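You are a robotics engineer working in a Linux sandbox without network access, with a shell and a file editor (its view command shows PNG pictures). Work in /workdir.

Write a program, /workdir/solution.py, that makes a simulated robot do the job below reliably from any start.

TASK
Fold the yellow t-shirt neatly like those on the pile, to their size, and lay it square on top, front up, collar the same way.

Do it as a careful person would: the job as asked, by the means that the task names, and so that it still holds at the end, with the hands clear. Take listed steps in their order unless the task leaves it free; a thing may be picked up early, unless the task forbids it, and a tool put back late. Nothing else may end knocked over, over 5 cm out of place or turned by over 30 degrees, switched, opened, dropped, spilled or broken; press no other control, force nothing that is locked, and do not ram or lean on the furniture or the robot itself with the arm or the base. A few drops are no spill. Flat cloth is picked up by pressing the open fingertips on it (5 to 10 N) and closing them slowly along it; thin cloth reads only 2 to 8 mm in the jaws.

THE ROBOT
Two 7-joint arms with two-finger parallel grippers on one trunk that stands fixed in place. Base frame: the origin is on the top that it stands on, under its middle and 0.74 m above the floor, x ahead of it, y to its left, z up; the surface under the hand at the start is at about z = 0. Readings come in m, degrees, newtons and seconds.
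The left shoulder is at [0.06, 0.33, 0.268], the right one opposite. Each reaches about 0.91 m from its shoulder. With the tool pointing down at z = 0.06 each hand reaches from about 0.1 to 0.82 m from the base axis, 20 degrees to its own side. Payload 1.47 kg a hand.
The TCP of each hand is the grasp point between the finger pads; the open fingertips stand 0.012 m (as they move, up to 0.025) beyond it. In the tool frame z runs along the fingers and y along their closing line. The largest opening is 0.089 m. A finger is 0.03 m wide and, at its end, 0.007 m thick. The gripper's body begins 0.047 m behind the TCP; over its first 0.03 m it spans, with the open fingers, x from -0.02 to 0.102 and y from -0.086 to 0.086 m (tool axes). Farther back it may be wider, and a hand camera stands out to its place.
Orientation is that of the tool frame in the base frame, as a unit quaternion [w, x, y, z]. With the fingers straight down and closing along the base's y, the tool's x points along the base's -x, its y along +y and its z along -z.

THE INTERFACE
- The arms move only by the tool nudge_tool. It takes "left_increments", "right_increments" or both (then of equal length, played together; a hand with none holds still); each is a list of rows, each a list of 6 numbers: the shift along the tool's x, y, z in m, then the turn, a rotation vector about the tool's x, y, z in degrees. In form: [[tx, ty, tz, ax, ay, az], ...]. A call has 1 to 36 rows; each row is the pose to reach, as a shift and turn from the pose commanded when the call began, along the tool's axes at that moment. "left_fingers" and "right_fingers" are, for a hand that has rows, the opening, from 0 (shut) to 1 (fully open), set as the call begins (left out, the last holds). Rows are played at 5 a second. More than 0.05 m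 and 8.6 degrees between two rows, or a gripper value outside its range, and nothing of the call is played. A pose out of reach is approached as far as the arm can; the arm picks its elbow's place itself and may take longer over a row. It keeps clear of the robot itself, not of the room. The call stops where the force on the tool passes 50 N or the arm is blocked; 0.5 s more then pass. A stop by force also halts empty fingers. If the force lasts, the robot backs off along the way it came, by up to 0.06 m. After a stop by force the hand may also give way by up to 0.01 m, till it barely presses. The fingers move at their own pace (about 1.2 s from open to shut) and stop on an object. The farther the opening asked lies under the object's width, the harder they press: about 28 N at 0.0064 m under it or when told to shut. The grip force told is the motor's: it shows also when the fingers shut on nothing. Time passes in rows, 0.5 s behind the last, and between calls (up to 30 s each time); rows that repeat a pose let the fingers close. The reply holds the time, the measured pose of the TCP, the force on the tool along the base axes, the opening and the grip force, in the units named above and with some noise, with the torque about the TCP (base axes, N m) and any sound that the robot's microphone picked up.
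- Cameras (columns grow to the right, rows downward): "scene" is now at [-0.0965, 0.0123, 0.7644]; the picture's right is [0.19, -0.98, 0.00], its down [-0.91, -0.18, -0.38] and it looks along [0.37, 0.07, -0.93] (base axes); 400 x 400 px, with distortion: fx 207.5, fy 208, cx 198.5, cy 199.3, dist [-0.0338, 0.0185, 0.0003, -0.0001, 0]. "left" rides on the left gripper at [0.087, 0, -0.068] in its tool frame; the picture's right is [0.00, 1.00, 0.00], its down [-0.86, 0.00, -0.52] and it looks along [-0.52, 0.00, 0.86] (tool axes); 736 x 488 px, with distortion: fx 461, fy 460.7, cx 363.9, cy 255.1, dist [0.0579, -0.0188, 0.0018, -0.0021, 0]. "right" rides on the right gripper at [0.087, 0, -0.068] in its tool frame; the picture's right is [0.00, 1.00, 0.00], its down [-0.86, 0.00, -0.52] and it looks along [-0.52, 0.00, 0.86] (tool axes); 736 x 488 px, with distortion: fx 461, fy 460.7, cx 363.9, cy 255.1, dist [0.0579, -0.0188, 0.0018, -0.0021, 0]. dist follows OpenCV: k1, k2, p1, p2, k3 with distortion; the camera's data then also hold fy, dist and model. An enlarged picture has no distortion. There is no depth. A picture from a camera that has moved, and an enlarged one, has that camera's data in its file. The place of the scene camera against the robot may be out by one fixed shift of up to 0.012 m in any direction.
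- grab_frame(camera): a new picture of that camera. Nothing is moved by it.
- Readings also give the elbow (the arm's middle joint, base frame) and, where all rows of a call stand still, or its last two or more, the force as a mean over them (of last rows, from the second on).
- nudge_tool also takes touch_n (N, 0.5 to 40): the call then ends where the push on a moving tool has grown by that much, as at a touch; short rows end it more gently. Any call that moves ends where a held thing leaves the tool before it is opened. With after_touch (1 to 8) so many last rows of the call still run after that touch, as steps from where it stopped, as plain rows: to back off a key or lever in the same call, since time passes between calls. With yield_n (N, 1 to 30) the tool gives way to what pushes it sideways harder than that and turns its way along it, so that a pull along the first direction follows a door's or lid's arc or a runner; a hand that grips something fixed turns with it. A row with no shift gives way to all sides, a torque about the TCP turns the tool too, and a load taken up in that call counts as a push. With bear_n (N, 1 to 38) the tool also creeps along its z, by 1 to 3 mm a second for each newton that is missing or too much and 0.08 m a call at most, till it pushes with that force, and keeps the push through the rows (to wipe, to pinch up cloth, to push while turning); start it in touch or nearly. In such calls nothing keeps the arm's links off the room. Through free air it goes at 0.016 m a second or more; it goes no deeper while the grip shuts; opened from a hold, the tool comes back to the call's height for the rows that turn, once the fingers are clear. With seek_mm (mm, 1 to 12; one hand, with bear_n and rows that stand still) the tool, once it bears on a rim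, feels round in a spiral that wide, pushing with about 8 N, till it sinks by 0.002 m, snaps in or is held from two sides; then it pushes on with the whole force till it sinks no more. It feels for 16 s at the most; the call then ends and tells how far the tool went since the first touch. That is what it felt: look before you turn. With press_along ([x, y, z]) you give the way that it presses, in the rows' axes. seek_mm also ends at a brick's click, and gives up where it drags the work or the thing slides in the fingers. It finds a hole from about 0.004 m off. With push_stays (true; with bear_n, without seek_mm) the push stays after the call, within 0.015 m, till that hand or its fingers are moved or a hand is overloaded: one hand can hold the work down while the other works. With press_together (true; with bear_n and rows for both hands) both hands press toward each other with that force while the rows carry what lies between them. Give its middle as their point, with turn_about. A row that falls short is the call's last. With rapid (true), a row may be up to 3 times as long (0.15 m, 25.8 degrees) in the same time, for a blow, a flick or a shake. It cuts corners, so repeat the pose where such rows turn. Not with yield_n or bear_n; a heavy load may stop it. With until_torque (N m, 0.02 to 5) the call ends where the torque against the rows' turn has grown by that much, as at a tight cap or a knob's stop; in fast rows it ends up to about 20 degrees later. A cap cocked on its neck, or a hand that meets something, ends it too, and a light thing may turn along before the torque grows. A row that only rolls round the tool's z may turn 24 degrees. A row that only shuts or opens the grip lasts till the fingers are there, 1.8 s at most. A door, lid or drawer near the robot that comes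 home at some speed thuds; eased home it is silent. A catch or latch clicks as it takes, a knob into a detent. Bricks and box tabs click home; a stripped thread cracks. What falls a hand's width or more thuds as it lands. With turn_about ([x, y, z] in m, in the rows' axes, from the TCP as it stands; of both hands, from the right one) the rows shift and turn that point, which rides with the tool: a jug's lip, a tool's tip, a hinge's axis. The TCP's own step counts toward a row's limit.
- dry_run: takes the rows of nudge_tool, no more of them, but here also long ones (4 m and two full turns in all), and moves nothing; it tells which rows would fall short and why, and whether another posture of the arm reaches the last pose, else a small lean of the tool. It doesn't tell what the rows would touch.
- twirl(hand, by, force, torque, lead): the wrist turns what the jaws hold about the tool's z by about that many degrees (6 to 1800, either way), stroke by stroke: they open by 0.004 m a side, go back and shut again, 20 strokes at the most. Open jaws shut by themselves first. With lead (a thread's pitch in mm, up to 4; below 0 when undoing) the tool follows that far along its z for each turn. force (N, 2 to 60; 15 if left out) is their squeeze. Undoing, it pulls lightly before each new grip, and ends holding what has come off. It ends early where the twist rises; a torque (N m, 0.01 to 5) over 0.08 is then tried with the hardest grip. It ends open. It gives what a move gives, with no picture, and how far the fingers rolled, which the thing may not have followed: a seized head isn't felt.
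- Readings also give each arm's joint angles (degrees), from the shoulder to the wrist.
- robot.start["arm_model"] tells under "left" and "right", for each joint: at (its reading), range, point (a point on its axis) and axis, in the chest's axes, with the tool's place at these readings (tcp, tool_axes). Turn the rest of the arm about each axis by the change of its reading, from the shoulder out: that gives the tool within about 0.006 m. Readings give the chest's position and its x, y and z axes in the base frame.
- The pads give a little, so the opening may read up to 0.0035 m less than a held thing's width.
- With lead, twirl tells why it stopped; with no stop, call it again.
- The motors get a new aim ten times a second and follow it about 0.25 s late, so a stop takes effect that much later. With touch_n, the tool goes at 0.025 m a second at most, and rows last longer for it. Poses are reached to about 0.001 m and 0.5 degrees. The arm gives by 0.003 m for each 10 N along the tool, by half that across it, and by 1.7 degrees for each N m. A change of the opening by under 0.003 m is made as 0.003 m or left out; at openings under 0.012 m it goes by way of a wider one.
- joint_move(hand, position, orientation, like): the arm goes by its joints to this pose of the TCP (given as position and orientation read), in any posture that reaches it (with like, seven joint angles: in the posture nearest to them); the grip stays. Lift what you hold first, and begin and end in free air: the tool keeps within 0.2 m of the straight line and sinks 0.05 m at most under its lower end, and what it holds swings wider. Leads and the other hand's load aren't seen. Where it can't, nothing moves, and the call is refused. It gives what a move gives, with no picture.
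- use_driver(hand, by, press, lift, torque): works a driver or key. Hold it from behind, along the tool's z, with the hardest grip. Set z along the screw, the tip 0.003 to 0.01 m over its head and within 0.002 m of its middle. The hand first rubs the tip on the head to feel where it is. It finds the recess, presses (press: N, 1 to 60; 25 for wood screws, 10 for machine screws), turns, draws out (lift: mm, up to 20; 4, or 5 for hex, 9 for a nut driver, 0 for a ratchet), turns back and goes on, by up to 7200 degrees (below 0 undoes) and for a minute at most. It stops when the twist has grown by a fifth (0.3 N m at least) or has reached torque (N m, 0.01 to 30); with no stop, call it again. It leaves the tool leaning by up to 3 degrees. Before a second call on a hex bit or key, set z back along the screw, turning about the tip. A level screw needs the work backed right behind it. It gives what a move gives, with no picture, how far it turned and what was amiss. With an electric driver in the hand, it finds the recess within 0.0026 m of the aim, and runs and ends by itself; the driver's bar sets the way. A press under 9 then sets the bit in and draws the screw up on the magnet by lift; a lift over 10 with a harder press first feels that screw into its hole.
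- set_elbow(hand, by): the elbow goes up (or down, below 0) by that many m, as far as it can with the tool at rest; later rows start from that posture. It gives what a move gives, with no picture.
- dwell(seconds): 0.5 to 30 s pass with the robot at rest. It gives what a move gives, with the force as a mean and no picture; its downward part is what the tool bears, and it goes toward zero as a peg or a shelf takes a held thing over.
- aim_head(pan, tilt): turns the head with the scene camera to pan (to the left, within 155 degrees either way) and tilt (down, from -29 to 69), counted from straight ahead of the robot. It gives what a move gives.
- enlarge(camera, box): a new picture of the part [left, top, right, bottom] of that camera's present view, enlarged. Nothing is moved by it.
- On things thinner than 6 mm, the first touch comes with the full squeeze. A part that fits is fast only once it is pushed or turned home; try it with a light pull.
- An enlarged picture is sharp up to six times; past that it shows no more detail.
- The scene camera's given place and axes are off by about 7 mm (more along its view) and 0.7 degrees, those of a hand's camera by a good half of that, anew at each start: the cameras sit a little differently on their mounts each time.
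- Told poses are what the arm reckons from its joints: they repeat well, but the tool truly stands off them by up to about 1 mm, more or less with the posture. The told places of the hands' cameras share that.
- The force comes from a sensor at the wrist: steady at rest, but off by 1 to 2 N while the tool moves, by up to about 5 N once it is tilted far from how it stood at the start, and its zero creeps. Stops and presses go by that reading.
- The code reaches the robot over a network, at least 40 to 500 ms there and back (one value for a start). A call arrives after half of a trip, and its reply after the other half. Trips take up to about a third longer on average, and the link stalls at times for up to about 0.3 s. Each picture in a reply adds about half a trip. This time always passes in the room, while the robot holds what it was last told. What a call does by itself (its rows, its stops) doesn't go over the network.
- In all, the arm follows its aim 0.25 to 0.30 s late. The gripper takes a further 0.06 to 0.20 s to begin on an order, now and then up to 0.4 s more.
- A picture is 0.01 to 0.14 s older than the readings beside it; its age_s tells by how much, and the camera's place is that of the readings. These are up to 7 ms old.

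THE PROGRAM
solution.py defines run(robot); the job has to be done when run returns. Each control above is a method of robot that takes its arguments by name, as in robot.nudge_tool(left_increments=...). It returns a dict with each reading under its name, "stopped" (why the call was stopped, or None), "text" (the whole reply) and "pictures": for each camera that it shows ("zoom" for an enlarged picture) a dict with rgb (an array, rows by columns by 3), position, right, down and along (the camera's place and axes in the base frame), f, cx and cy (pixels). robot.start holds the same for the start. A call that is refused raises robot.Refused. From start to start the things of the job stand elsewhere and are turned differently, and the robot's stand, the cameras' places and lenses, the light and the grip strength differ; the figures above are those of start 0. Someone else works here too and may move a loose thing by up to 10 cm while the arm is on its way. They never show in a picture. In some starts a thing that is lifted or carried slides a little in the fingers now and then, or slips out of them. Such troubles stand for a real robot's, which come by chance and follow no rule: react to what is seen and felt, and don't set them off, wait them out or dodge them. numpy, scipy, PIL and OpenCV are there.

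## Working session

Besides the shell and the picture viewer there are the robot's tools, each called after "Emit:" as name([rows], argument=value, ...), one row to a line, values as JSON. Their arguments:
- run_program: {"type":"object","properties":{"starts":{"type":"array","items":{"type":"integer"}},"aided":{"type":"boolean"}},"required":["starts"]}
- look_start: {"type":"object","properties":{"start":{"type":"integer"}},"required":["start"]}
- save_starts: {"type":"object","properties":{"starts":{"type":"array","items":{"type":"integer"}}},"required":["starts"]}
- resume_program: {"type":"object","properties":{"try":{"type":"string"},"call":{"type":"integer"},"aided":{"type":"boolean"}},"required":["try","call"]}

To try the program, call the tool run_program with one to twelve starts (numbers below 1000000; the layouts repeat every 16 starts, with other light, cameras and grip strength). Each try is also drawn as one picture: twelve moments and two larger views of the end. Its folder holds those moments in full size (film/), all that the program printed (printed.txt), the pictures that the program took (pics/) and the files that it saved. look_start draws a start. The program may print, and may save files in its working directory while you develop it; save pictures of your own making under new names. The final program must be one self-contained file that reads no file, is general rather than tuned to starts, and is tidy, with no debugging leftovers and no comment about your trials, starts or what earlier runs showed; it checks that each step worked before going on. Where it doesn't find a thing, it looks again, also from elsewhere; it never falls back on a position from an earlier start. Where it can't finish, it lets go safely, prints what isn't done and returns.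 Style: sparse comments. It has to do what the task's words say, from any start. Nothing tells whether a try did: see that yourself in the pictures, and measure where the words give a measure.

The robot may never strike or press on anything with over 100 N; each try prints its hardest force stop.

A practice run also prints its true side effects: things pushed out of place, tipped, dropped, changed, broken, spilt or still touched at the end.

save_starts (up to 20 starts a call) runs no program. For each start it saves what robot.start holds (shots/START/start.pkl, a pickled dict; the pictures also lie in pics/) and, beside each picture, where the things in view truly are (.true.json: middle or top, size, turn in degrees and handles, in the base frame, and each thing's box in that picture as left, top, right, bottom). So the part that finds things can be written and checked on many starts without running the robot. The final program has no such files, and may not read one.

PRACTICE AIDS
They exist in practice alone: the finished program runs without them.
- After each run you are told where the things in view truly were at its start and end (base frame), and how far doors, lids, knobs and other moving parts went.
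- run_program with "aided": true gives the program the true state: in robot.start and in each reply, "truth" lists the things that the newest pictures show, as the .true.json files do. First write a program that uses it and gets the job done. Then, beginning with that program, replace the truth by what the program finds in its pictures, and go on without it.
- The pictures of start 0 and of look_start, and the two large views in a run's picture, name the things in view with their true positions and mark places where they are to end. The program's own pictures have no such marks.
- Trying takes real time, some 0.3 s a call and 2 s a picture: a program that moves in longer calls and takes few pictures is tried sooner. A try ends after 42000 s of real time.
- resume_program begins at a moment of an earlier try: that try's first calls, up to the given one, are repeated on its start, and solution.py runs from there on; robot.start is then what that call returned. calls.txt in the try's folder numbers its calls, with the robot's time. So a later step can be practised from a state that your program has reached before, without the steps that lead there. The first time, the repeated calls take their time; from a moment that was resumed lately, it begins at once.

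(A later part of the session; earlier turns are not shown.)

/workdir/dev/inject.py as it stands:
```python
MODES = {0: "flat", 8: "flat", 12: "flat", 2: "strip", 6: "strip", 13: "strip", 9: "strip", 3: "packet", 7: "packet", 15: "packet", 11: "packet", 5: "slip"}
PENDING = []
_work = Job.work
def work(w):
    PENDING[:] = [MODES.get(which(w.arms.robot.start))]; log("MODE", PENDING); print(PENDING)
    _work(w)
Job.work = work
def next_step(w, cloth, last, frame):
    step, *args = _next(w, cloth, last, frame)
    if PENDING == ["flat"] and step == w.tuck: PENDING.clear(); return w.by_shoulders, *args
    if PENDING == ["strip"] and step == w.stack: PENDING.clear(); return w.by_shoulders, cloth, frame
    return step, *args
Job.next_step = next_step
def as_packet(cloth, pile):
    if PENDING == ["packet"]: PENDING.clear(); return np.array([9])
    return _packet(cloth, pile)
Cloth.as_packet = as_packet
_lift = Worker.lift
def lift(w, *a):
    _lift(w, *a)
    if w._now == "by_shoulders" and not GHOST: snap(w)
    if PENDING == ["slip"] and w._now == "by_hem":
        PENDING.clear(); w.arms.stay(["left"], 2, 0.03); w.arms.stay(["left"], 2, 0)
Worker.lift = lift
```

```bash
cd /workdir; ls; ls dev; ls runs | tail -30; wc -l dev/p?.py dev/log.py dev/inject.py; cat dev/build.sh
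```

```text
dev
pics
runs
shots
solution.py
start0
build.sh
col.py
col2.py
col3.py
dbg.py
drift.py
e1.py
e10.py
e11.py
e12.py
e13.py
e14.py
e2.py
e3.py
e4.py
e5.py
e6.py
e7.py
e8.py
e9.py
ed13.py
ed13b.py
ed14.py
ends.py
ghost.py
hng.py
inject.py
layouts.pkl
lib0.py
lib1.py
log.py
looks.py
mock.py
mock2.py
mockall.sh
mont.py
old
p1.py
p2.py
p3.py
p4.py
p5.py
p6.py
pho.py
photo.py
pinches.py
pk.py
pk2.py
plans.py
rect.py
stk.py
strips.py
sub.py
t1.py
t10.py
t11.py
t12.py
t13.py
t2.py
t3.py
t4.py
t5.py
t6.py
t7.py
t8.py
t9.py
tables.pkl
tck.py
util.py
wid.py
016_start44
016_start46
016_start54
016_start55
016_start63
016_start70
017_start48
017_start51
017_start52
017_start53
017_start56
017_start59
017_start60
017_start61
017_start62
017_start71
017_start79
017_start86
018_start101
018_start102
018_start103
018_start104
018_start105
018_start107
018_start108
018_start109
018_start110
018_start111
018_start112
018_start114
  294 dev/p1.py
  104 dev/p2.py
  378 dev/p3.py
  170 dev/p4.py
  207 dev/p5.py
   11 dev/p6.py
   13 dev/pk.py
   39 dev/log.py
   24 dev/inject.py
 1240 total
cd /workdir/dev; (cat p1.py p2.py p3.py p4.py p5.py p6.py dbg.py $1; echo "GHOST = False") > ../solution.py; python3 -c "import ast;ast.parse(open('/workdir/solution.py').read())"
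```

```bash
cd /workdir/dev; cat p5.py p6.py; cat inject.py log.py
```

```text
FOLD = 0.237            # from the neck down to the cross fold
HANG = 0.395            # of the shirt below the hands, held by its hem or shoulders
TUCK_BITE, STACK_BITE = 0.04, 0.06      # the jaws' opening before they pinch
HALF = 0.077            # from the middle line to the pinch for the first side fold
PANEL = 0.156           # from that pinch to the other side fold
TOE = 7                 # fingers that point inward keep the tucked sides shut while the strip hangs
MAX_BEND = 12
MAX_STEPS = 13

# The hands' paths as they lay the cloth: how far they have still to go, and their height.
CUFFS_PATH = [(0.26, 0.35), (0.27, 0.285), (0.13, 0.215), (0.02, 0.13), (0, 0.02)]
FLAT_PATH = [(HANG + 0.035, HANG + 0.065), (HANG + 0.04, HANG + 0.015), (HANG - 0.02, HANG - 0.03), (0.04, 0.035), (0, 0.018)]
TUCK_PATH = [(PANEL - 0.18, PANEL + 0.19), (PANEL - 0.058, PANEL + 0.065), (PANEL + 0.03, PANEL - 0.005),
             (PANEL - 0.03, PANEL - 0.025), (0.04, 0.04), (0, 0.014)]
DROP = FOLD - STACK_BITE / 2
STACK_PATH = [(DROP - 0.01, PILE_TOP + DROP + 0.06), (DROP + 0.01, PILE_TOP + DROP + 0.01), (DROP - 0.04, PILE_TOP + DROP - 0.025),
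              (0.03, PILE_TOP + 0.038), (0, PILE_TOP + 0.021)]
PATS = [(down, PILE_TOP + 0.004) for down in (0.075, 0.04, 0.005)]


class Job(Worker):
    """The steps of the job. Each returns the frame in which it has left the shirt."""

    def stack_lay(self):
        return Lay(self.table, STACK_PATH, 0.14, Frame([self.pile.at(0, 0.204)], [self.pile.heading + 180]), np.zeros(1))

    def tuck_lays(self):
        """The lays for a shirt held along its left and along its right side."""
        half = np.array([(0.195, -0.025), (0.225, 0.005), (0.225, 0.14), (0.195, 0.17)])
        footprint = np.vstack([half, half[::-1] * (-1, 1)])
        room = placements(self.table, self.pile, footprint, (0.19 * BOTH, -0.06))
        stack = self.stack_lay()

        def stacking(frames, side):
            ends, costs = (frames.at(0, -0.015), frames.at(0, 0.125)), []
            for order in BOTH:
                start, lay = line_between(*ends[::order], 0.015), lines_along(stack.frames, -order * side, stack.width, STACK_PATH[::2])
                costs.append(least_cost(self.table, start, *lay) + 5 * least_cost(self.table, start))
            return np.min(costs, 0)

        return {side: Lay(self.table, TUCK_PATH, 0.37, *room, lambda frames, side=side: stacking(frames, side)) for side in BOTH}

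    def spread(self, cloth):
        """Lifts a heap by its two farthest ends, which are the sleeves as a rule, and draws it out."""
        cloth = self.look_behind(cloth)
        ends = cloth.ends()
        inward = np.array([cloth.inward(end) for end in ends])

        def hem_pinch(frames):
            corners = frames.at(0.125, 0.19), frames.at(-0.125, 0.19)
            return np.min([least_cost(self.table, line_between(*corners[::order], 0), skew=90) for order in BOTH], 0)

        footprint = np.array([(0.21, -0.03), (0.15, 0.26), (-0.15, 0.26), (-0.21, -0.03)])
        room = placements(self.table, self.pile, footprint, (0.21 * BOTH, -0.02))
        spots = ends + np.linspace(0.015, 0.03, 6)[:, None, None] * inward
        spots = spots[np.argmin(np.maximum(inside(self.pile.corners, spots), -0.026), 0), [0, 1]]
        plan = Lay(self.table, CUFFS_PATH, 0.41, *room, hem_pinch).plan(spots, self.pile.up)
        bends = [np.clip(wrap(angle(inward[np.argmin(norm(ends - tips[:2]))]) - plan.line[3] - 90, 180), -25, 25)
                 for tips in tips_of(plan.line).values()]
        self.pinch(plan, 0.012, 0.03, 0.0025, bends=bends)
        self.held = plan.offsets
        self.lift(plan.line[:2], plan.lines(plan.line[4], CUFFS_PATH)[0])
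        width = self.tauten(0.52 - plan.line[4], 0.045)
        self.carry(plan.lines(width - 0.01, CUFFS_PATH))
        self.let_go()
        return Frame(plan.frame.at(0, 0.22 - LENGTH), plan.frame.heading)

    def lay_flat(self, spots, lead, toward, by_hem):
        """Hangs the shirt by its hem or its shoulders and lays it out where its sides can be tucked under."""
        def shirt(frames):
            return Frame(frames.at(0, HANG if by_hem else HANG - LENGTH), frames.heading + 180 * by_hem)

        tucks = [(side, lay.best(facing)) for side, lay in self.tuck_lays().items() for facing in BOTH]

        def tucking(frames):
            costs = []
            for side, tuck in tucks:
                if tuck:
                    edge = Frame(shirt(frames).at(side * HALF, 0.225), shirt(frames).heading + 90 * side)
                    start, first = lines_along(edge, tuck.facing, 0.37, [(0, 0)])[0], tuck.lines(0.37, TUCK_PATH)[0]
                    costs.append(tuck.cost + least_cost(self.table, start, (start + first) / 2, first))
            return np.min(costs, 0)

        footprint = SHIRT + (0, 0.04) * (SHIRT[:, 1:] == LENGTH) + (0, HANG - LENGTH)
        if by_hem:
            footprint = (0, HANG) - SHIRT + (0, 0.035) * (SHIRT[:, 1:] == 0)
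        room = placements(self.table, self.pile, footprint, (0.14 * BOTH, 0))
        plan = Lay(self.table, FLAT_PATH, norm(spots[0] - spots[1]), *room, tucking, skew=90 * by_hem).plan(spots, lead)
        inward, width = toward - spots.mean(0), plan.line[4]
        self.pinch(plan, 0.012, 0.04 if by_hem else 0.03, 0.0032, retry=0.008 * inward / norm(inward))
        self.lift(toward, plan.lines(width, FLAT_PATH)[0])
        if width < 0.21:
            width = self.tauten(0.25 - width, 0.006)
        self.carry(plan.lines(width, FLAT_PATH), step=0.025)
        self.let_go()
        return shirt(plan.frame)

    def by_hem(self, cloth, frame):
        corners = np.array([cloth.farthest(0.7 * side * frame.across - frame.up) for side in BOTH])
        hem = Frame(corners.mean(0), angle(corners[0] - corners[1]) - 90)
        spots = cloth.edge(hem.at(BOTH * (norm(corners[0] - corners[1]) / 2 - 0.032), -0.08), -hem.up, 0.028)
        return self.lay_flat(spots, -hem.up, hem.at(0, -0.15), True)

    def by_shoulders(self, cloth, frame, turn_over=False):
        """Pinches beside the collar where the shirt is folded, so that the sleeves can drop out."""
        across = np.clip(cloth.sides(frame, 0.15).mean() - 0.035, 0.065, 0.1)
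        spots = cloth.edge(frame.at(cloth.collar(frame)[0] + across * BOTH, 0.15), frame.up, 0.014)
        return self.lay_flat(spots, -frame.up if turn_over else frame.up, frame.at(0, 0.17), False)

    def tuck(self, cloth, frame):
        """Hangs the shirt along one side fold, and lays it down in an S so that both sides end underneath."""
        choices = []
        collar = np.clip(cloth.collar(frame)[0], -0.018, 0.018)
        for side, lay in self.tuck_lays().items():
            spots = np.array([cloth.edge(frame.at(side * HALF + shift, 0.2), way * frame.up, 0.026)
                              for way, shift in zip(BOTH, (collar, 0))])
            try:
                choices.append((lay.plan(spots, side * frame.across), side, frame.local(spots.mean(0))[1]))
            except Trouble:
                continue
        if not choices:
            raise Trouble("the hands cannot tuck the sides under from there")
        plan, side, middle = min(choices, key=lambda choice: choice[0].cost)
        self.pinch(plan, 0.012, TUCK_BITE, 0.0032)
        self.lift(plan.line[:2] - 0.15 * side * frame.across, plan.lines(plan.line[4], TUCK_PATH)[0])
        self.carry(plan.lines(self.tauten(0.04, 0.003), TUCK_PATH), step=0.02)
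        self.let_go(away=(*(0.04 * plan.frame.up), 0.006), opening=0.025)
        return Frame(plan.frame.at(-side * middle, HALF - TUCK_BITE / 2), plan.frame.heading - 90 * side)

    def stack(self, cloth, frame):
        """Lifts the strip at its middle, so that it folds in half, and lays it on the pile."""
        rims = np.array([cloth.edge(frame.at(0, FOLD), side * frame.across) for side in BOTH])
        inset = min(0.022, (norm(rims[0] - rims[1]) - 0.13) / 2)
        plan = self.stack_lay().plan(rims - np.outer(BOTH, inset * frame.across), -frame.up)
        lines = np.array(plan.lines(plan.line[4], STACK_PATH))
        hanging = eased(self.table, poses_on(lines, plan.offsets, (TOE, TOE)), {}, stiff=True)
        bends = [np.mean(hanging[hand][:, 3] - lines[:, 3]) - plan.offsets[hand] for hand in HANDS]
        self.pinch(plan, 0.016, STACK_BITE, 0.006, force=8, bends=np.clip(bends, -MAX_BEND, MAX_BEND),
                   toes=np.clip(toes_of(hanging, lines[0, 3]) - TOE, 0, MAX_BEND))
        width, toes = self.line()[4], over(toes_of(self.arms.poses(), plan.line[3])) + TOE
        self.lift(plan.line[:2], plan.lines(width, STACK_PATH)[0], toes)
        self.arms.stay(HANDS, 3)
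        if self.eyes.moved(blue, PILE_TOP):
            self.carry([joined(plan.line[:2], self.line()[2], plan.line[3], width)], toes)
            self.eyes.look()
            self.pile = self.eyes.pile()
            plan.frame = self.stack_lay().frames[0]
        self.carry(plan.lines(width, STACK_PATH), toes, step=0.02)
        self.let_go(away=(*(0.025 * plan.frame.up), 0.02), opening=0.032)
        self.pat(plan.offsets, plan.lines(width, PATS))
        return self.pile

    def look(self, height):
        """Finds the pile and the shirt, turning the head where they are not in sight."""
        for pan in (25, -25, 0):
            self.eyes.look()
            try:
                cloth = self.eyes.cloth(height)
                if not self.pile or inside(self.pile.corners, cloth.outline).max() < 0.03:
                    self.pile = self.eyes.pile()
                return cloth
            except Trouble as trouble:
                missing = trouble
                self.arms.call("aim_head", pan=pan, tilt=60)
        raise missing

    def next_step(self, cloth, last, frame):
        """Chooses a step from how the shirt lies and from the last step. Returns it and its arguments."""
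        if last == self.spread:
            return self.by_hem, cloth, frame
        if cloth.boat:
            strip, flaws = cloth.as_strip(cloth.boat, self.pile.width)
            if flaws.max() < 1:
                return self.stack, cloth, strip
            if last in (self.tuck, self.stack):
                return self.by_shoulders, cloth, frame
        if cloth.boat or frame:
            frame, flaws = cloth.as_flat(cloth.boat or frame)
            if flaws.max() < 1:
                return (self.tuck, cloth, frame) if cloth.boat else (self.by_shoulders, cloth, frame, True)
            if last == self.by_hem:
                return self.by_shoulders, cloth, frame
            if last == self.by_shoulders:
                return self.by_hem, cloth, frame
        return self.spread, cloth

    def work(self):
        """Takes step after step, each chosen from a new look, till the shirt lies on the pile."""
        self.set_up()
        last = frame = None
        failures = 0
        for _ in range(MAX_STEPS):
            cloth = self.look(PACKET_TOP if last == self.stack else CLOTH_TOP)
            if last == self.stack and cloth.as_packet(self.pile).max() < 1:
                return
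            step, *args = self.next_step(cloth, last, frame) if failures < 2 else (self.spread, cloth)
            try:
                last, frame, failures = step, step(*args), 0
                self.park()
            except (Trouble, self.arms.robot.Refused) as trouble:
                print(f"{step.__name__} did not work: {trouble}")
                failures += 1
                if self.put_down():
                    last = frame = None
        raise Trouble("the shirt does not lie neatly folded on the pile")


def run(robot):
    job = Job(robot)
    try:
        job.work()
        print("The shirt lies folded on the pile.")
    except (Trouble, robot.Refused) as trouble:
        print(f"Not done: {trouble}")
        if job.held:
            job.put_down()
MODES = {0: "flat", 8: "flat", 12: "flat", 2: "strip", 6: "strip", 13: "strip", 9: "strip", 3: "packet", 7: "packet", 15: "packet", 11: "packet", 5: "slip"}
PENDING = []
_work = Job.work
def work(w):
    PENDING[:] = [MODES.get(which(w.arms.robot.start))]; log("MODE", PENDING); print(PENDING)
    _work(w)
Job.work = work
def next_step(w, cloth, last, frame):
    step, *args = _next(w, cloth, last, frame)
    if PENDING == ["flat"] and step == w.tuck: PENDING.clear(); return w.by_shoulders, *args
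    if PENDING == ["strip"] and step == w.stack: PENDING.clear(); return w.by_shoulders, cloth, frame
    return step, *args
Job.next_step = next_step
def as_packet(cloth, pile):
    if PENDING == ["packet"]: PENDING.clear(); return np.array([9])
    return _packet(cloth, pile)
Cloth.as_packet = as_packet
_lift = Worker.lift
def lift(w, *a):
    _lift(w, *a)
    if w._now == "by_shoulders" and not GHOST: snap(w)
    if PENDING == ["slip"] and w._now == "by_hem":
        PENDING.clear(); w.arms.stay(["left"], 2, 0.03); w.arms.stay(["left"], 2, 0)
Worker.lift = lift


_look, _next, _run = Job.look, Job.next_step, run
def look(w, height):
    name, frame = getattr(w, "_last", None), getattr(w, "_frame", None)
    if time.time() - _T0 > 15000: raise Trouble("experiment out of time")
    if GHOST and name:
        g = Grid(frame.at(0, 0.2), 0.4, 0.0015)
        shape = {"spread": np.array([(.21, .19), (.15, .435), (-.15, .435), (-.21, .19)]), "tuck": STRIP, "stack": np.minimum(STRIP, 0.23)}.get(name, SHIRT)
        if name == "by_shoulders" and w._narrow: shape = SHIRT * (0.75, 1)
        return Cloth(g, g.draw(frame.at(*shape.T)), frame)
    cloth = (w.mock_look() if GHOST else _look(w, height))
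    keep(w, TAGS.get(name, "start" if name is None else name), w.eyes.shirt, cloth, pile=(w.pile.neck, w.pile.heading, w.pile.width, w.pile.length), frame=None if frame is None else (frame.neck, frame.heading))
    if name == "stack": log("FLAWS packet", _packet(cloth, w.pile)); end(w)
    elif cloth.boat and name: log("FLAWS flat", cloth.as_flat(cloth.boat)[1], "strip", cloth.as_strip(cloth.boat, w.pile.width)[1])
    return cloth
Job.look = look
_packet = Cloth.as_packet
def traced(name):
    f = getattr(Job, name)
    def step(w, *a):
        log("STEP", name); w._narrow = getattr(w, "_last", None) in ("tuck", "stack"); w._now = name
        try:
            frame = f(w, *a)
        except Exception as e:
            log("TROUBLE", name, repr(e)); w._last = "failed " + name; raise
        w._last, w._frame = name, frame
        DATA.setdefault('frames', []).append((name, frame.neck, frame.heading))
        return frame
    step.__name__ = name
    setattr(Job, name, step)
for _n in ("spread", "by_hem", "by_shoulders", "tuck", "stack"): traced(_n)
def run(robot):
    try:
        _run(robot)
    except Exception as e:
        log(traceback.format_exc()); print("crashed", e)
    finally:
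        pickle.dump(DATA, open("data.pkl", "wb"))
```

```bash
cd /workdir/dev; cat p1.py p2.py
```

```text
"""Spread the yellow t-shirt front up, tuck its sides under, and lay it on the pile folded in half."""
import cv2
import numpy as np
from scipy import linalg, ndimage, optimize, stats
from scipy.spatial.transform import Rotation

HANDS = ("left", "right")
SIDE = {"left": 1, "right": -1}
BASE = {"left": np.array([0.06, 0.33]), "right": np.array([0.06, -0.33])}
SHOULDER_Z = 0.268
UPPER_ARM, FOREARM = 0.298, 0.351
TIP = 0.0243            # fingertips beyond the TCP, with the jaws nearly shut
WRIST = 0.271           # fingertips to the wrist, along the tool
WRIST_OFFSET = 0.076
MAX_TWIST = 166.0       # of the hand against the arm's direction
OPEN = 0.089

# Balls that stand for the robot's shape: x, y, z and radius.
HAND_BALLS = np.array([[0, 0, -0.02, 0.022], [0, 0.035, -0.08, 0.028], [0, -0.035, -0.08, 0.028],
                       [0, 0, -0.12, 0.045], [0.048, 0, -0.1, 0.03], [0.082, 0, -0.1, 0.035], [0, 0, -0.19, 0.047], [0, 0, -0.27, 0.055]])
FIXED_BALLS = {hand: np.array([[0, 0, z, 0.035] for z in np.arange(0.02, 0.4, 0.06)] + [[-0.08, 0, 0.78, 0.09]]
                              + [[*base, z, 0.07] for base in BASE.values() for z in (0.04, 0.15)]
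                              + [[*base, 0.26, 0.085 if owner == hand else 0.1] for owner, base in BASE.items()])
               for hand in HANDS}


class Trouble(Exception):
    """A step did not work."""


def unit(deg):
    return np.stack([np.cos(np.radians(deg)), np.sin(np.radians(deg))], -1)


def angle(v):
    return np.degrees(np.arctan2(v[..., 1], v[..., 0]))


def wrap(deg, period=360.0):
    return (deg + period / 2) % period - period / 2


def norm(v):
    return np.sqrt(np.sum(np.square(v), -1))


def dot(a, b):
    return np.sum(a * b, -1)


def left_of(v):
    return np.stack([-v[..., 1], v[..., 0]], -1)


def over(x):
    return np.maximum(x, 0)


def joined(*parts):
    """Joins vectors and numbers along the last axis; the first part is a vector."""
    parts = [np.asarray(part, float) for part in parts]
    shape = np.broadcast_shapes(parts[0].shape[:-1], *(part.shape for part in parts[1:]))
    return np.concatenate([np.broadcast_to(parts[0], shape + parts[0].shape[-1:]),
                           *(np.broadcast_to(part, shape)[..., None] for part in parts[1:])], -1)


def inside(polygon, points):
    """How far the points lie inside a convex polygon; negative outside."""
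    edges = np.roll(polygon, -1, 0) - polygon
    normals = left_of(edges) / norm(edges)[:, None] * np.sign(dot(left_of(edges[0]), edges[1]))
    return np.min(points @ normals.T - dot(polygon, normals), -1)


# A pose is [x, y, z of the fingertips, heading of the hand camera, lean of the fingers along x and y].

def axes(poses):
    """The tool's x, y and z axes, as rows."""
    lean = np.radians(poses[..., 4:])
    tilt = norm(lean)
    z = joined(np.sinc(tilt / np.pi)[..., None] * lean, -np.cos(tilt))
    flat = joined(unit(poses[..., 3]), 0)
    x = flat - (dot(flat, z) / (1 - z[..., 2]))[..., None] * (z - (0, 0, 1))
    return np.stack([x, np.cross(z, x), z], -2)


def azimuth(hand, xy):
    return angle(np.asarray(xy)[..., :2] - BASE[hand])


def skeleton(hand, tips, pointing):
    """Elbow and wrist from the shoulder, and by how much the arm is overstretched or the elbow swings back."""
    flange = tips - (*BASE[hand], SHOULDER_Z) - WRIST * pointing
    out = joined(flange[..., :2] / norm(flange[..., :2])[..., None], 0)
    aside = out - pointing * dot(out, pointing)[..., None]
    wrist = flange - WRIST_OFFSET * aside / norm(aside)[..., None]
    span = norm(wrist)
    rise = np.arctan2(wrist[..., 2], dot(wrist, out)) + np.arccos(
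        np.clip((UPPER_ARM ** 2 + span ** 2 - FOREARM ** 2) / (2 * UPPER_ARM * span), -1, 1))
    elbow = UPPER_ARM * joined(out[..., :2] * np.cos(rise)[..., None], np.sin(rise))
    return elbow, wrist, over(span - 0.635) + over(0.125 - span) + over(-0.135 - dot(elbow, out))


def upright(hand, tips, heading):
    """The most upright poses in reach."""
    out = unit(azimuth(hand, tips))
    tilts = np.arange(-36.0, 46.0, 3.0)
    pointing = joined(out[..., None, :] * np.sin(np.radians(tilts))[:, None], -np.cos(np.radians(tilts)))
    strain = skeleton(hand, np.asarray(tips)[..., None, :], pointing)[2]
    tilt = tilts[np.argmin(strain + 2e-4 * abs(tilts), -1)]
    return joined(tips, heading, tilt * out[..., 0], tilt * out[..., 1])


def overlap(a, b):
    """How deep two sets of balls reach into each other."""
    a, b = a[..., :, None, :], b[..., None, :, :]
    return np.max(a[..., 3] + b[..., 3] - norm(a[..., :3] - b[..., :3]), (-1, -2))


def faults(table, poses, slack=0):
    """Everything that speaks against these poses of the hands, in metres. The slack is room that they can still make between them."""
    found, balls = [], []
    for hand, pose in poses.items():
        frame = axes(pose)
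        elbow, wrist, strain = skeleton(hand, pose[..., :3], frame[..., 2, :])
        grip = joined(pose[..., None, :3] + HAND_BALLS[:, :3] @ frame, HAND_BALLS[:, 3])
        links = np.stack([elbow * 0.5] + [elbow + t * (wrist - elbow) for t in (0, 0.25, 0.5, 0.75, 1)], -2)
        balls.append(np.concatenate([grip, joined(links + (*BASE[hand], SHOULDER_Z), 0.06)], -2))
        twist = abs(pose[..., 3] - angle(wrist))
        beyond = np.max(grip[..., 3] - inside(table, grip[..., :2]), -1)
        found += [3 * strain, over(overlap(grip, FIXED_BALLS[hand]) + 0.02), 0.003 * over(twist - MAX_TWIST), 3 * over(beyond)]
    if len(balls) == 2:
        depth = overlap(*balls) - slack
        found.append(over(depth + 0.02) + 5 * over(depth - 0.025))
    return np.stack(found, -1)


def eased(table, wished, still, level=False, stiff=False):
    """Bends the headings and leans of the paths as far as their faults demand.

    The hands in still stand where they are. With level, the fingertips end at one height.
    With stiff, the hands give way mainly by leaning along their closing lines.
    """
    hands, start = list(wished), np.stack(list(wished.values()), 1)
    count, size = len(start), 3 * len(hands)

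    def poses(bend):
        bent = start + np.concatenate([0 * bend, bend], -1)
        return {hand: bent[..., k, :] for k, hand in enumerate(hands)}

    def errors(bend):
        paths = poses(bend)
        rest = {hand: np.broadcast_to(pose, bend.shape[:-2] + (6,)) for hand, pose in still.items()}
        tilts = [dot(path[..., 4:], left_of(unit(path[..., 3]))) for path in paths.values()]
        uneven = 5 * level * (np.arange(count) == count - 1)[:, None] * np.stack(tilts, -1)
        twists = 0.5 * bend[..., 0], 1.5 * dot(bend[..., 1:], unit(start[..., 3]))
        return np.concatenate([1000 * faults(table, {**paths, **rest}), uneven, *(stiff * twist for twist in twists)], -1)

    if abs(errors(np.zeros((count, len(hands), 3)))).max() < 1:
        return wished
    smooth = np.kron(np.vstack([0.1 * np.eye(count), 0.4 * (np.eye(count) - np.eye(count, k=-1))]), np.eye(size))

    def residuals(x):
        return np.concatenate([errors(x.reshape(count, -1, 3)).ravel(), smooth @ x])

    def slopes(x):
        tries = errors(x.reshape(count, -1, 3) + 0.2 * np.eye(size + 1, size).reshape(size + 1, 1, -1, 3))
        return np.vstack([linalg.block_diag(*np.moveaxis(tries[:-1] - tries[-1], 0, -1) / 0.2), smooth])

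    plain = np.stack([upright(hand, path[:, :3], path[:, 3]) - path for hand, path in wished.items()], 1)[..., 3:]
    first = min((share * plain.ravel() for share in (0, 0.5, 1)), key=lambda x: norm(residuals(x)))
    best = optimize.least_squares(residuals, first, slopes, x_scale=10, ftol=2e-4, max_nfev=50)
    return poses(best.x.reshape(count, -1, 3))


def stepped(now, goals, step, turn):
    """Cuts the hands' ways from now through their goals into rows of limited size."""
    keys = np.stack([np.vstack([now[hand], *way]) for hand, way in goals.items()], 1)
    rows = []
    for a, b in zip(keys, keys[1:]):
        tilt = np.radians(np.maximum(norm(a[:, 4:]), norm(b[:, 4:])))
        swing = norm((b - a)[:, 3:]) * np.sqrt(1 + np.sin(tilt / 2))
        count = max(1, int(np.ceil(max(norm((b - a)[:, :3]).max() / step, swing.max() / turn))))
        rows += list(np.linspace(a, b, count + 1)[1:])
    return dict(zip(goals, np.moveaxis(rows, 1, 0)))


class Arms:
    """Moves the two hands through poses in the base frame."""

    def __init__(self, robot, table):
        self.robot = robot
        self.table = table
        self.state = robot.start

    def call(self, name, **args):
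        reply = getattr(self.robot, name)(**args)
        if "left_position" in reply:
            self.state = reply
        return reply

    def frame(self, hand):
        w, x, y, z = self.state[hand + "_orientation"]
        return np.array(self.state[hand + "_position"]), Rotation.from_quat([x, y, z, w])

    def pose(self, hand):
        tcp, turn = self.frame(hand)
        axis = turn.apply([0, 0, 1])
        lean = axis[:2] / max(norm(axis[:2]), 1e-9) * np.degrees(np.arccos(np.clip(-axis[2], -1, 1)))
        erect = Rotation.from_rotvec([-lean[1], lean[0], 0], degrees=True) * turn
        rough = azimuth(hand, tcp) + SIDE[hand] * self.state[hand + "_joint angles"][6]
        heading = rough + wrap(angle(erect.apply([1, 0, 0])) - rough)
        return np.array([*(tcp + TIP * axis), heading, *lean])

    def poses(self):
        return {hand: self.pose(hand) for hand in HANDS}

    def width(self, hand):
        return self.state[hand + "_width"]

    def force(self, hand):
        return np.array(self.state[hand + "_force"])

    def play(self, paths, opening=None, **options):
        """Runs one pose a row. Returns why the robot stopped, or None."""
        for first in range(0, max(map(len, paths.values())), 36):
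            args = dict(options)
            for hand, path in paths.items():
                tcp, turn = self.frame(hand)
                path = path[first:first + 36]
                frames = axes(path)
                shifts = turn.inv().apply(path[:, :3] - TIP * frames[:, 2] - tcp)
                turns = (turn.inv() * Rotation.from_matrix(frames.transpose(0, 2, 1))).as_rotvec(degrees=True)
                args[hand + "_increments"] = np.hstack([shifts, turns]).tolist()
                if opening is not None:
                    args[hand + "_fingers"] = opening / OPEN
            stopped = self.call("nudge_tool", **args)["stopped"]
            if stopped:
                return stopped
        return None

    def swivel(self, hand):
        """How far the elbow has drifted from its highest place."""
        pose = self.pose(hand)
        elbow = skeleton(hand, pose[:3], axes(pose)[2])[0] + (*BASE[hand], SHOULDER_Z)
        return norm(elbow - self.state[hand + "_elbow"])

    def raise_elbows(self, paths):
        """Takes the drift out of an elbow that could swing back into the room on this path."""
        for hand, path in paths.items():
            room = skeleton(hand, path[:, :3], axes(path)[:, 2])[0][:, 0].min() + BASE[hand][0]
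            if self.swivel(hand) > np.clip(room + 0.03, 0.025, 0.09):
                self.call("set_elbow", hand=hand, by=0.15)

    def move(self, goals, opening=None, step=0.045, level=False, stiff=False, **options):
        """Takes each hand through its list of poses, in step with the other."""
        now = self.poses()
        still = {hand: now[hand] for hand in HANDS if hand not in goals}
        paths = eased(self.table, stepped(now, goals, step, 6.5), still, level, stiff)
        drift = np.max([abs(np.gradient(azimuth(hand, np.vstack([now[hand], path])))[1:])
                        * np.interp(norm(path[:, :2] - BASE[hand]), (0.3, 0.45), (1, 0.3))
                        for hand, path in paths.items()], 0)
        legs = (np.cumsum(drift) * 0.999 / (drift.sum() + 1e-9) * np.ceil(drift.sum() / 22)).astype(int)
        for rows in np.split(np.arange(len(legs)), np.flatnonzero(np.diff(legs)) + 1):
            leg = {hand: path[rows] for hand, path in paths.items()}
            self.raise_elbows(leg)
            stopped = self.play(stepped(self.poses(), leg, 0.046, 8.2), opening, **options)
            if stopped:
                return stopped
        return None

    def travel(self, hand, pose):
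        """Takes an empty hand through free air, and ends with the elbow at its highest."""
        ends = np.array([self.pose(hand), pose])
        ways, reach = np.linspace(*azimuth(hand, ends), 12), np.linspace(*norm(ends[:, :2] - BASE[hand]), 12)
        arc = np.linspace(*ends, 12)
        arc[:, :2] = BASE[hand] + reach[:, None] * unit(ways)
        risk = faults(self.table, {name: arc if name == hand else np.tile(self.pose(name), (12, 1)) for name in HANDS}).sum(-1)
        if risk.max() < risk[[0, -1]].max() + 0.005:
            frame = axes(pose)
            x, y, z, w = Rotation.from_matrix(frame.T).as_quat()
            like = [-SIDE[hand] * ways[-1], -20, 0, 120, 0, 80, SIDE[hand] * (pose[3] - ways[-1])]
            try:
                return self.call("joint_move", hand=hand, position=(pose[:3] - TIP * frame[2]).tolist(),
                                 orientation=[w, x, y, z], like=like)["stopped"]
            except self.robot.Refused:
                pass
        return self.move({hand: [pose]})

    def stay(self, hands, rows, opening=None, **options):
        for hand in hands:
            options[hand + "_increments"] = [[0.0] * 6] * rows
            if opening is not None:
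                options[hand + "_fingers"] = opening / OPEN
        return self.call("nudge_tool", **options)["stopped"]


def project(camera, points):
    turn = np.array([camera["right"], camera["down"], camera["along"]])
    x, y, z = np.moveaxis((points - np.asarray(camera["position"])) @ turn.T, -1, 0)
    x, y = x / np.maximum(z, 1e-3), y / np.maximum(z, 1e-3)
    if camera.get("dist") is not None:
        k1, k2, p1, p2, k3 = camera["dist"]
        r2 = np.minimum(x * x + y * y, 3.0)
        scale = 1 + k1 * r2 + k2 * r2 ** 2 + k3 * r2 ** 3
        x, y = (x * scale + 2 * p1 * x * y + p2 * (r2 + 2 * x * x),
                y * scale + p1 * (r2 + 2 * y * y) + 2 * p2 * x * y)
    return np.stack([camera["f"] * x + camera["cx"], camera.get("fy", camera["f"]) * y + camera["cy"]], -1)


def corrected(camera, fix):
    turn = Rotation.from_rotvec(fix[3:])
    return {**camera, "position": camera["position"] + fix[:3],
            **{name: turn.apply(camera[name]) for name in ("right", "down", "along")}}


def sample(picture, points):
    uv = project(picture, points).astype(np.float32)
    return cv2.remap(picture["rgb"], uv[..., 0], uv[..., 1], cv2.INTER_LINEAR)


def tint(rgb):
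    """Logarithms of red over green, blue over green, and green."""
    log = np.log(cv2.GaussianBlur(rgb.astype(np.float32), (0, 0), 0.7) + 4)
    return np.stack([log[..., 0] - log[..., 1], log[..., 2] - log[..., 1], log[..., 1]], -1)


def disc(radius):
    return cv2.getStructuringElement(cv2.MORPH_ELLIPSE, (2 * radius + 1,) * 2)


def opened(mask, radius):
    return cv2.morphologyEx(mask.astype(np.uint8), cv2.MORPH_OPEN, disc(radius)) > 0


def closed(mask, radius):
    return cv2.morphologyEx(mask.astype(np.uint8), cv2.MORPH_CLOSE, disc(radius)) > 0


def largest(mask):
    labels, count = ndimage.label(mask)
    return labels == 1 + np.argmax(np.bincount(labels.ravel())[1:]) if count else mask


class Grid:
    """A square raster on the table: rows run along x, columns along y."""

    def __init__(self, centre, half, cell):
        self.cell = cell
        self.origin = np.asarray(centre, float) - half
        self.size = int(round(2 * half / cell))
        self.xy = self.origin + cell * np.moveaxis(np.indices((self.size,) * 2), 0, -1)

    def draw(self, polygon):
        mask = np.zeros((self.size,) * 2, np.uint8)
        corners = np.round((polygon - self.origin)[:, ::-1] / self.cell * 16).astype(np.int32)
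        return cv2.fillPoly(mask, [corners], 1, shift=4) > 0

    def outline(self, mask):
        contours, _ = cv2.findContours(mask.astype(np.uint8), cv2.RETR_EXTERNAL, cv2.CHAIN_APPROX_NONE)
        return self.origin + self.cell * max(contours, key=len)[:, 0, ::-1]

    def read(self, values, points):
        index = np.moveaxis((points - self.origin) / self.cell, -1, 0)
        return ndimage.map_coordinates(values, index, order=1, mode="nearest")


def find_table(picture):
    """The table top's corners and its tint."""
    grid = Grid((0.25, 0.0), 1.0, 0.005)
    colour = tint(sample(picture, joined(grid.xy, 0)))
    wood = np.median(colour[np.all(abs(grid.xy - (0.32, 0)) < (0.2, 0.3), -1)], 0)
    smooth = cv2.GaussianBlur(colour, (0, 0), 1.0)
    edge = np.sqrt(sum(np.sum(g ** 2, -1) for g in np.gradient(smooth, axis=(0, 1))))
    top = largest(opened(np.all(abs(colour - wood) < (0.08, 0.1, 0.45), -1) & (edge < 0.025), 3))
    centre, size, turn = cv2.minAreaRect(grid.xy[top].astype(np.float32))
    return cv2.boxPoints((centre, (size[0] + 0.015, size[1] + 0.015), turn)).astype(float), wood


def find_tips(picture, pose):
    """Where an edge of the shut fingertips is, where the picture shows it, and how well it matches."""
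    across, along = np.meshgrid(0.0005 * np.arange(-120, 121), 0.0005 * np.arange(-150, 91))
    points = pose[:3] + joined([-0.007], across, along) @ axes(pose)
    light = sample(picture, points).max(-1).astype(np.float32)
    dark = -np.clip(light / max(np.percentile(light, 70), 1), 0.35, 0.7)
    y, z = across[90:166, 80:161], along[90:166, 80:161]
    shape = (abs(y) < 0.006) & (z < 0) | (abs(y) < 0.013) & (z < -0.0125)
    score = cv2.matchTemplate(dark.astype(np.float32), shape.astype(np.float32), cv2.TM_CCOEFF_NORMED)
    row, column = np.unravel_index(np.argmax(score), score.shape)
    return points[150, 120], points[row + 60, column + 40], score.max()


def camera_fix(sightings):
    """The shift and turn of the scene camera that explain where the fingertips were seen."""
    def errors(fix):
        misses = [(project(corrected(picture, fix), true) - project(picture, seen)) / picture["f"] / 0.0015
                  for picture, true, seen in sightings]
        return np.concatenate([*misses, fix[:3] / 0.008, fix[3:] / 0.012])
    return optimize.least_squares(errors, np.zeros(6), x_scale=0.01, loss="soft_l1").x
```

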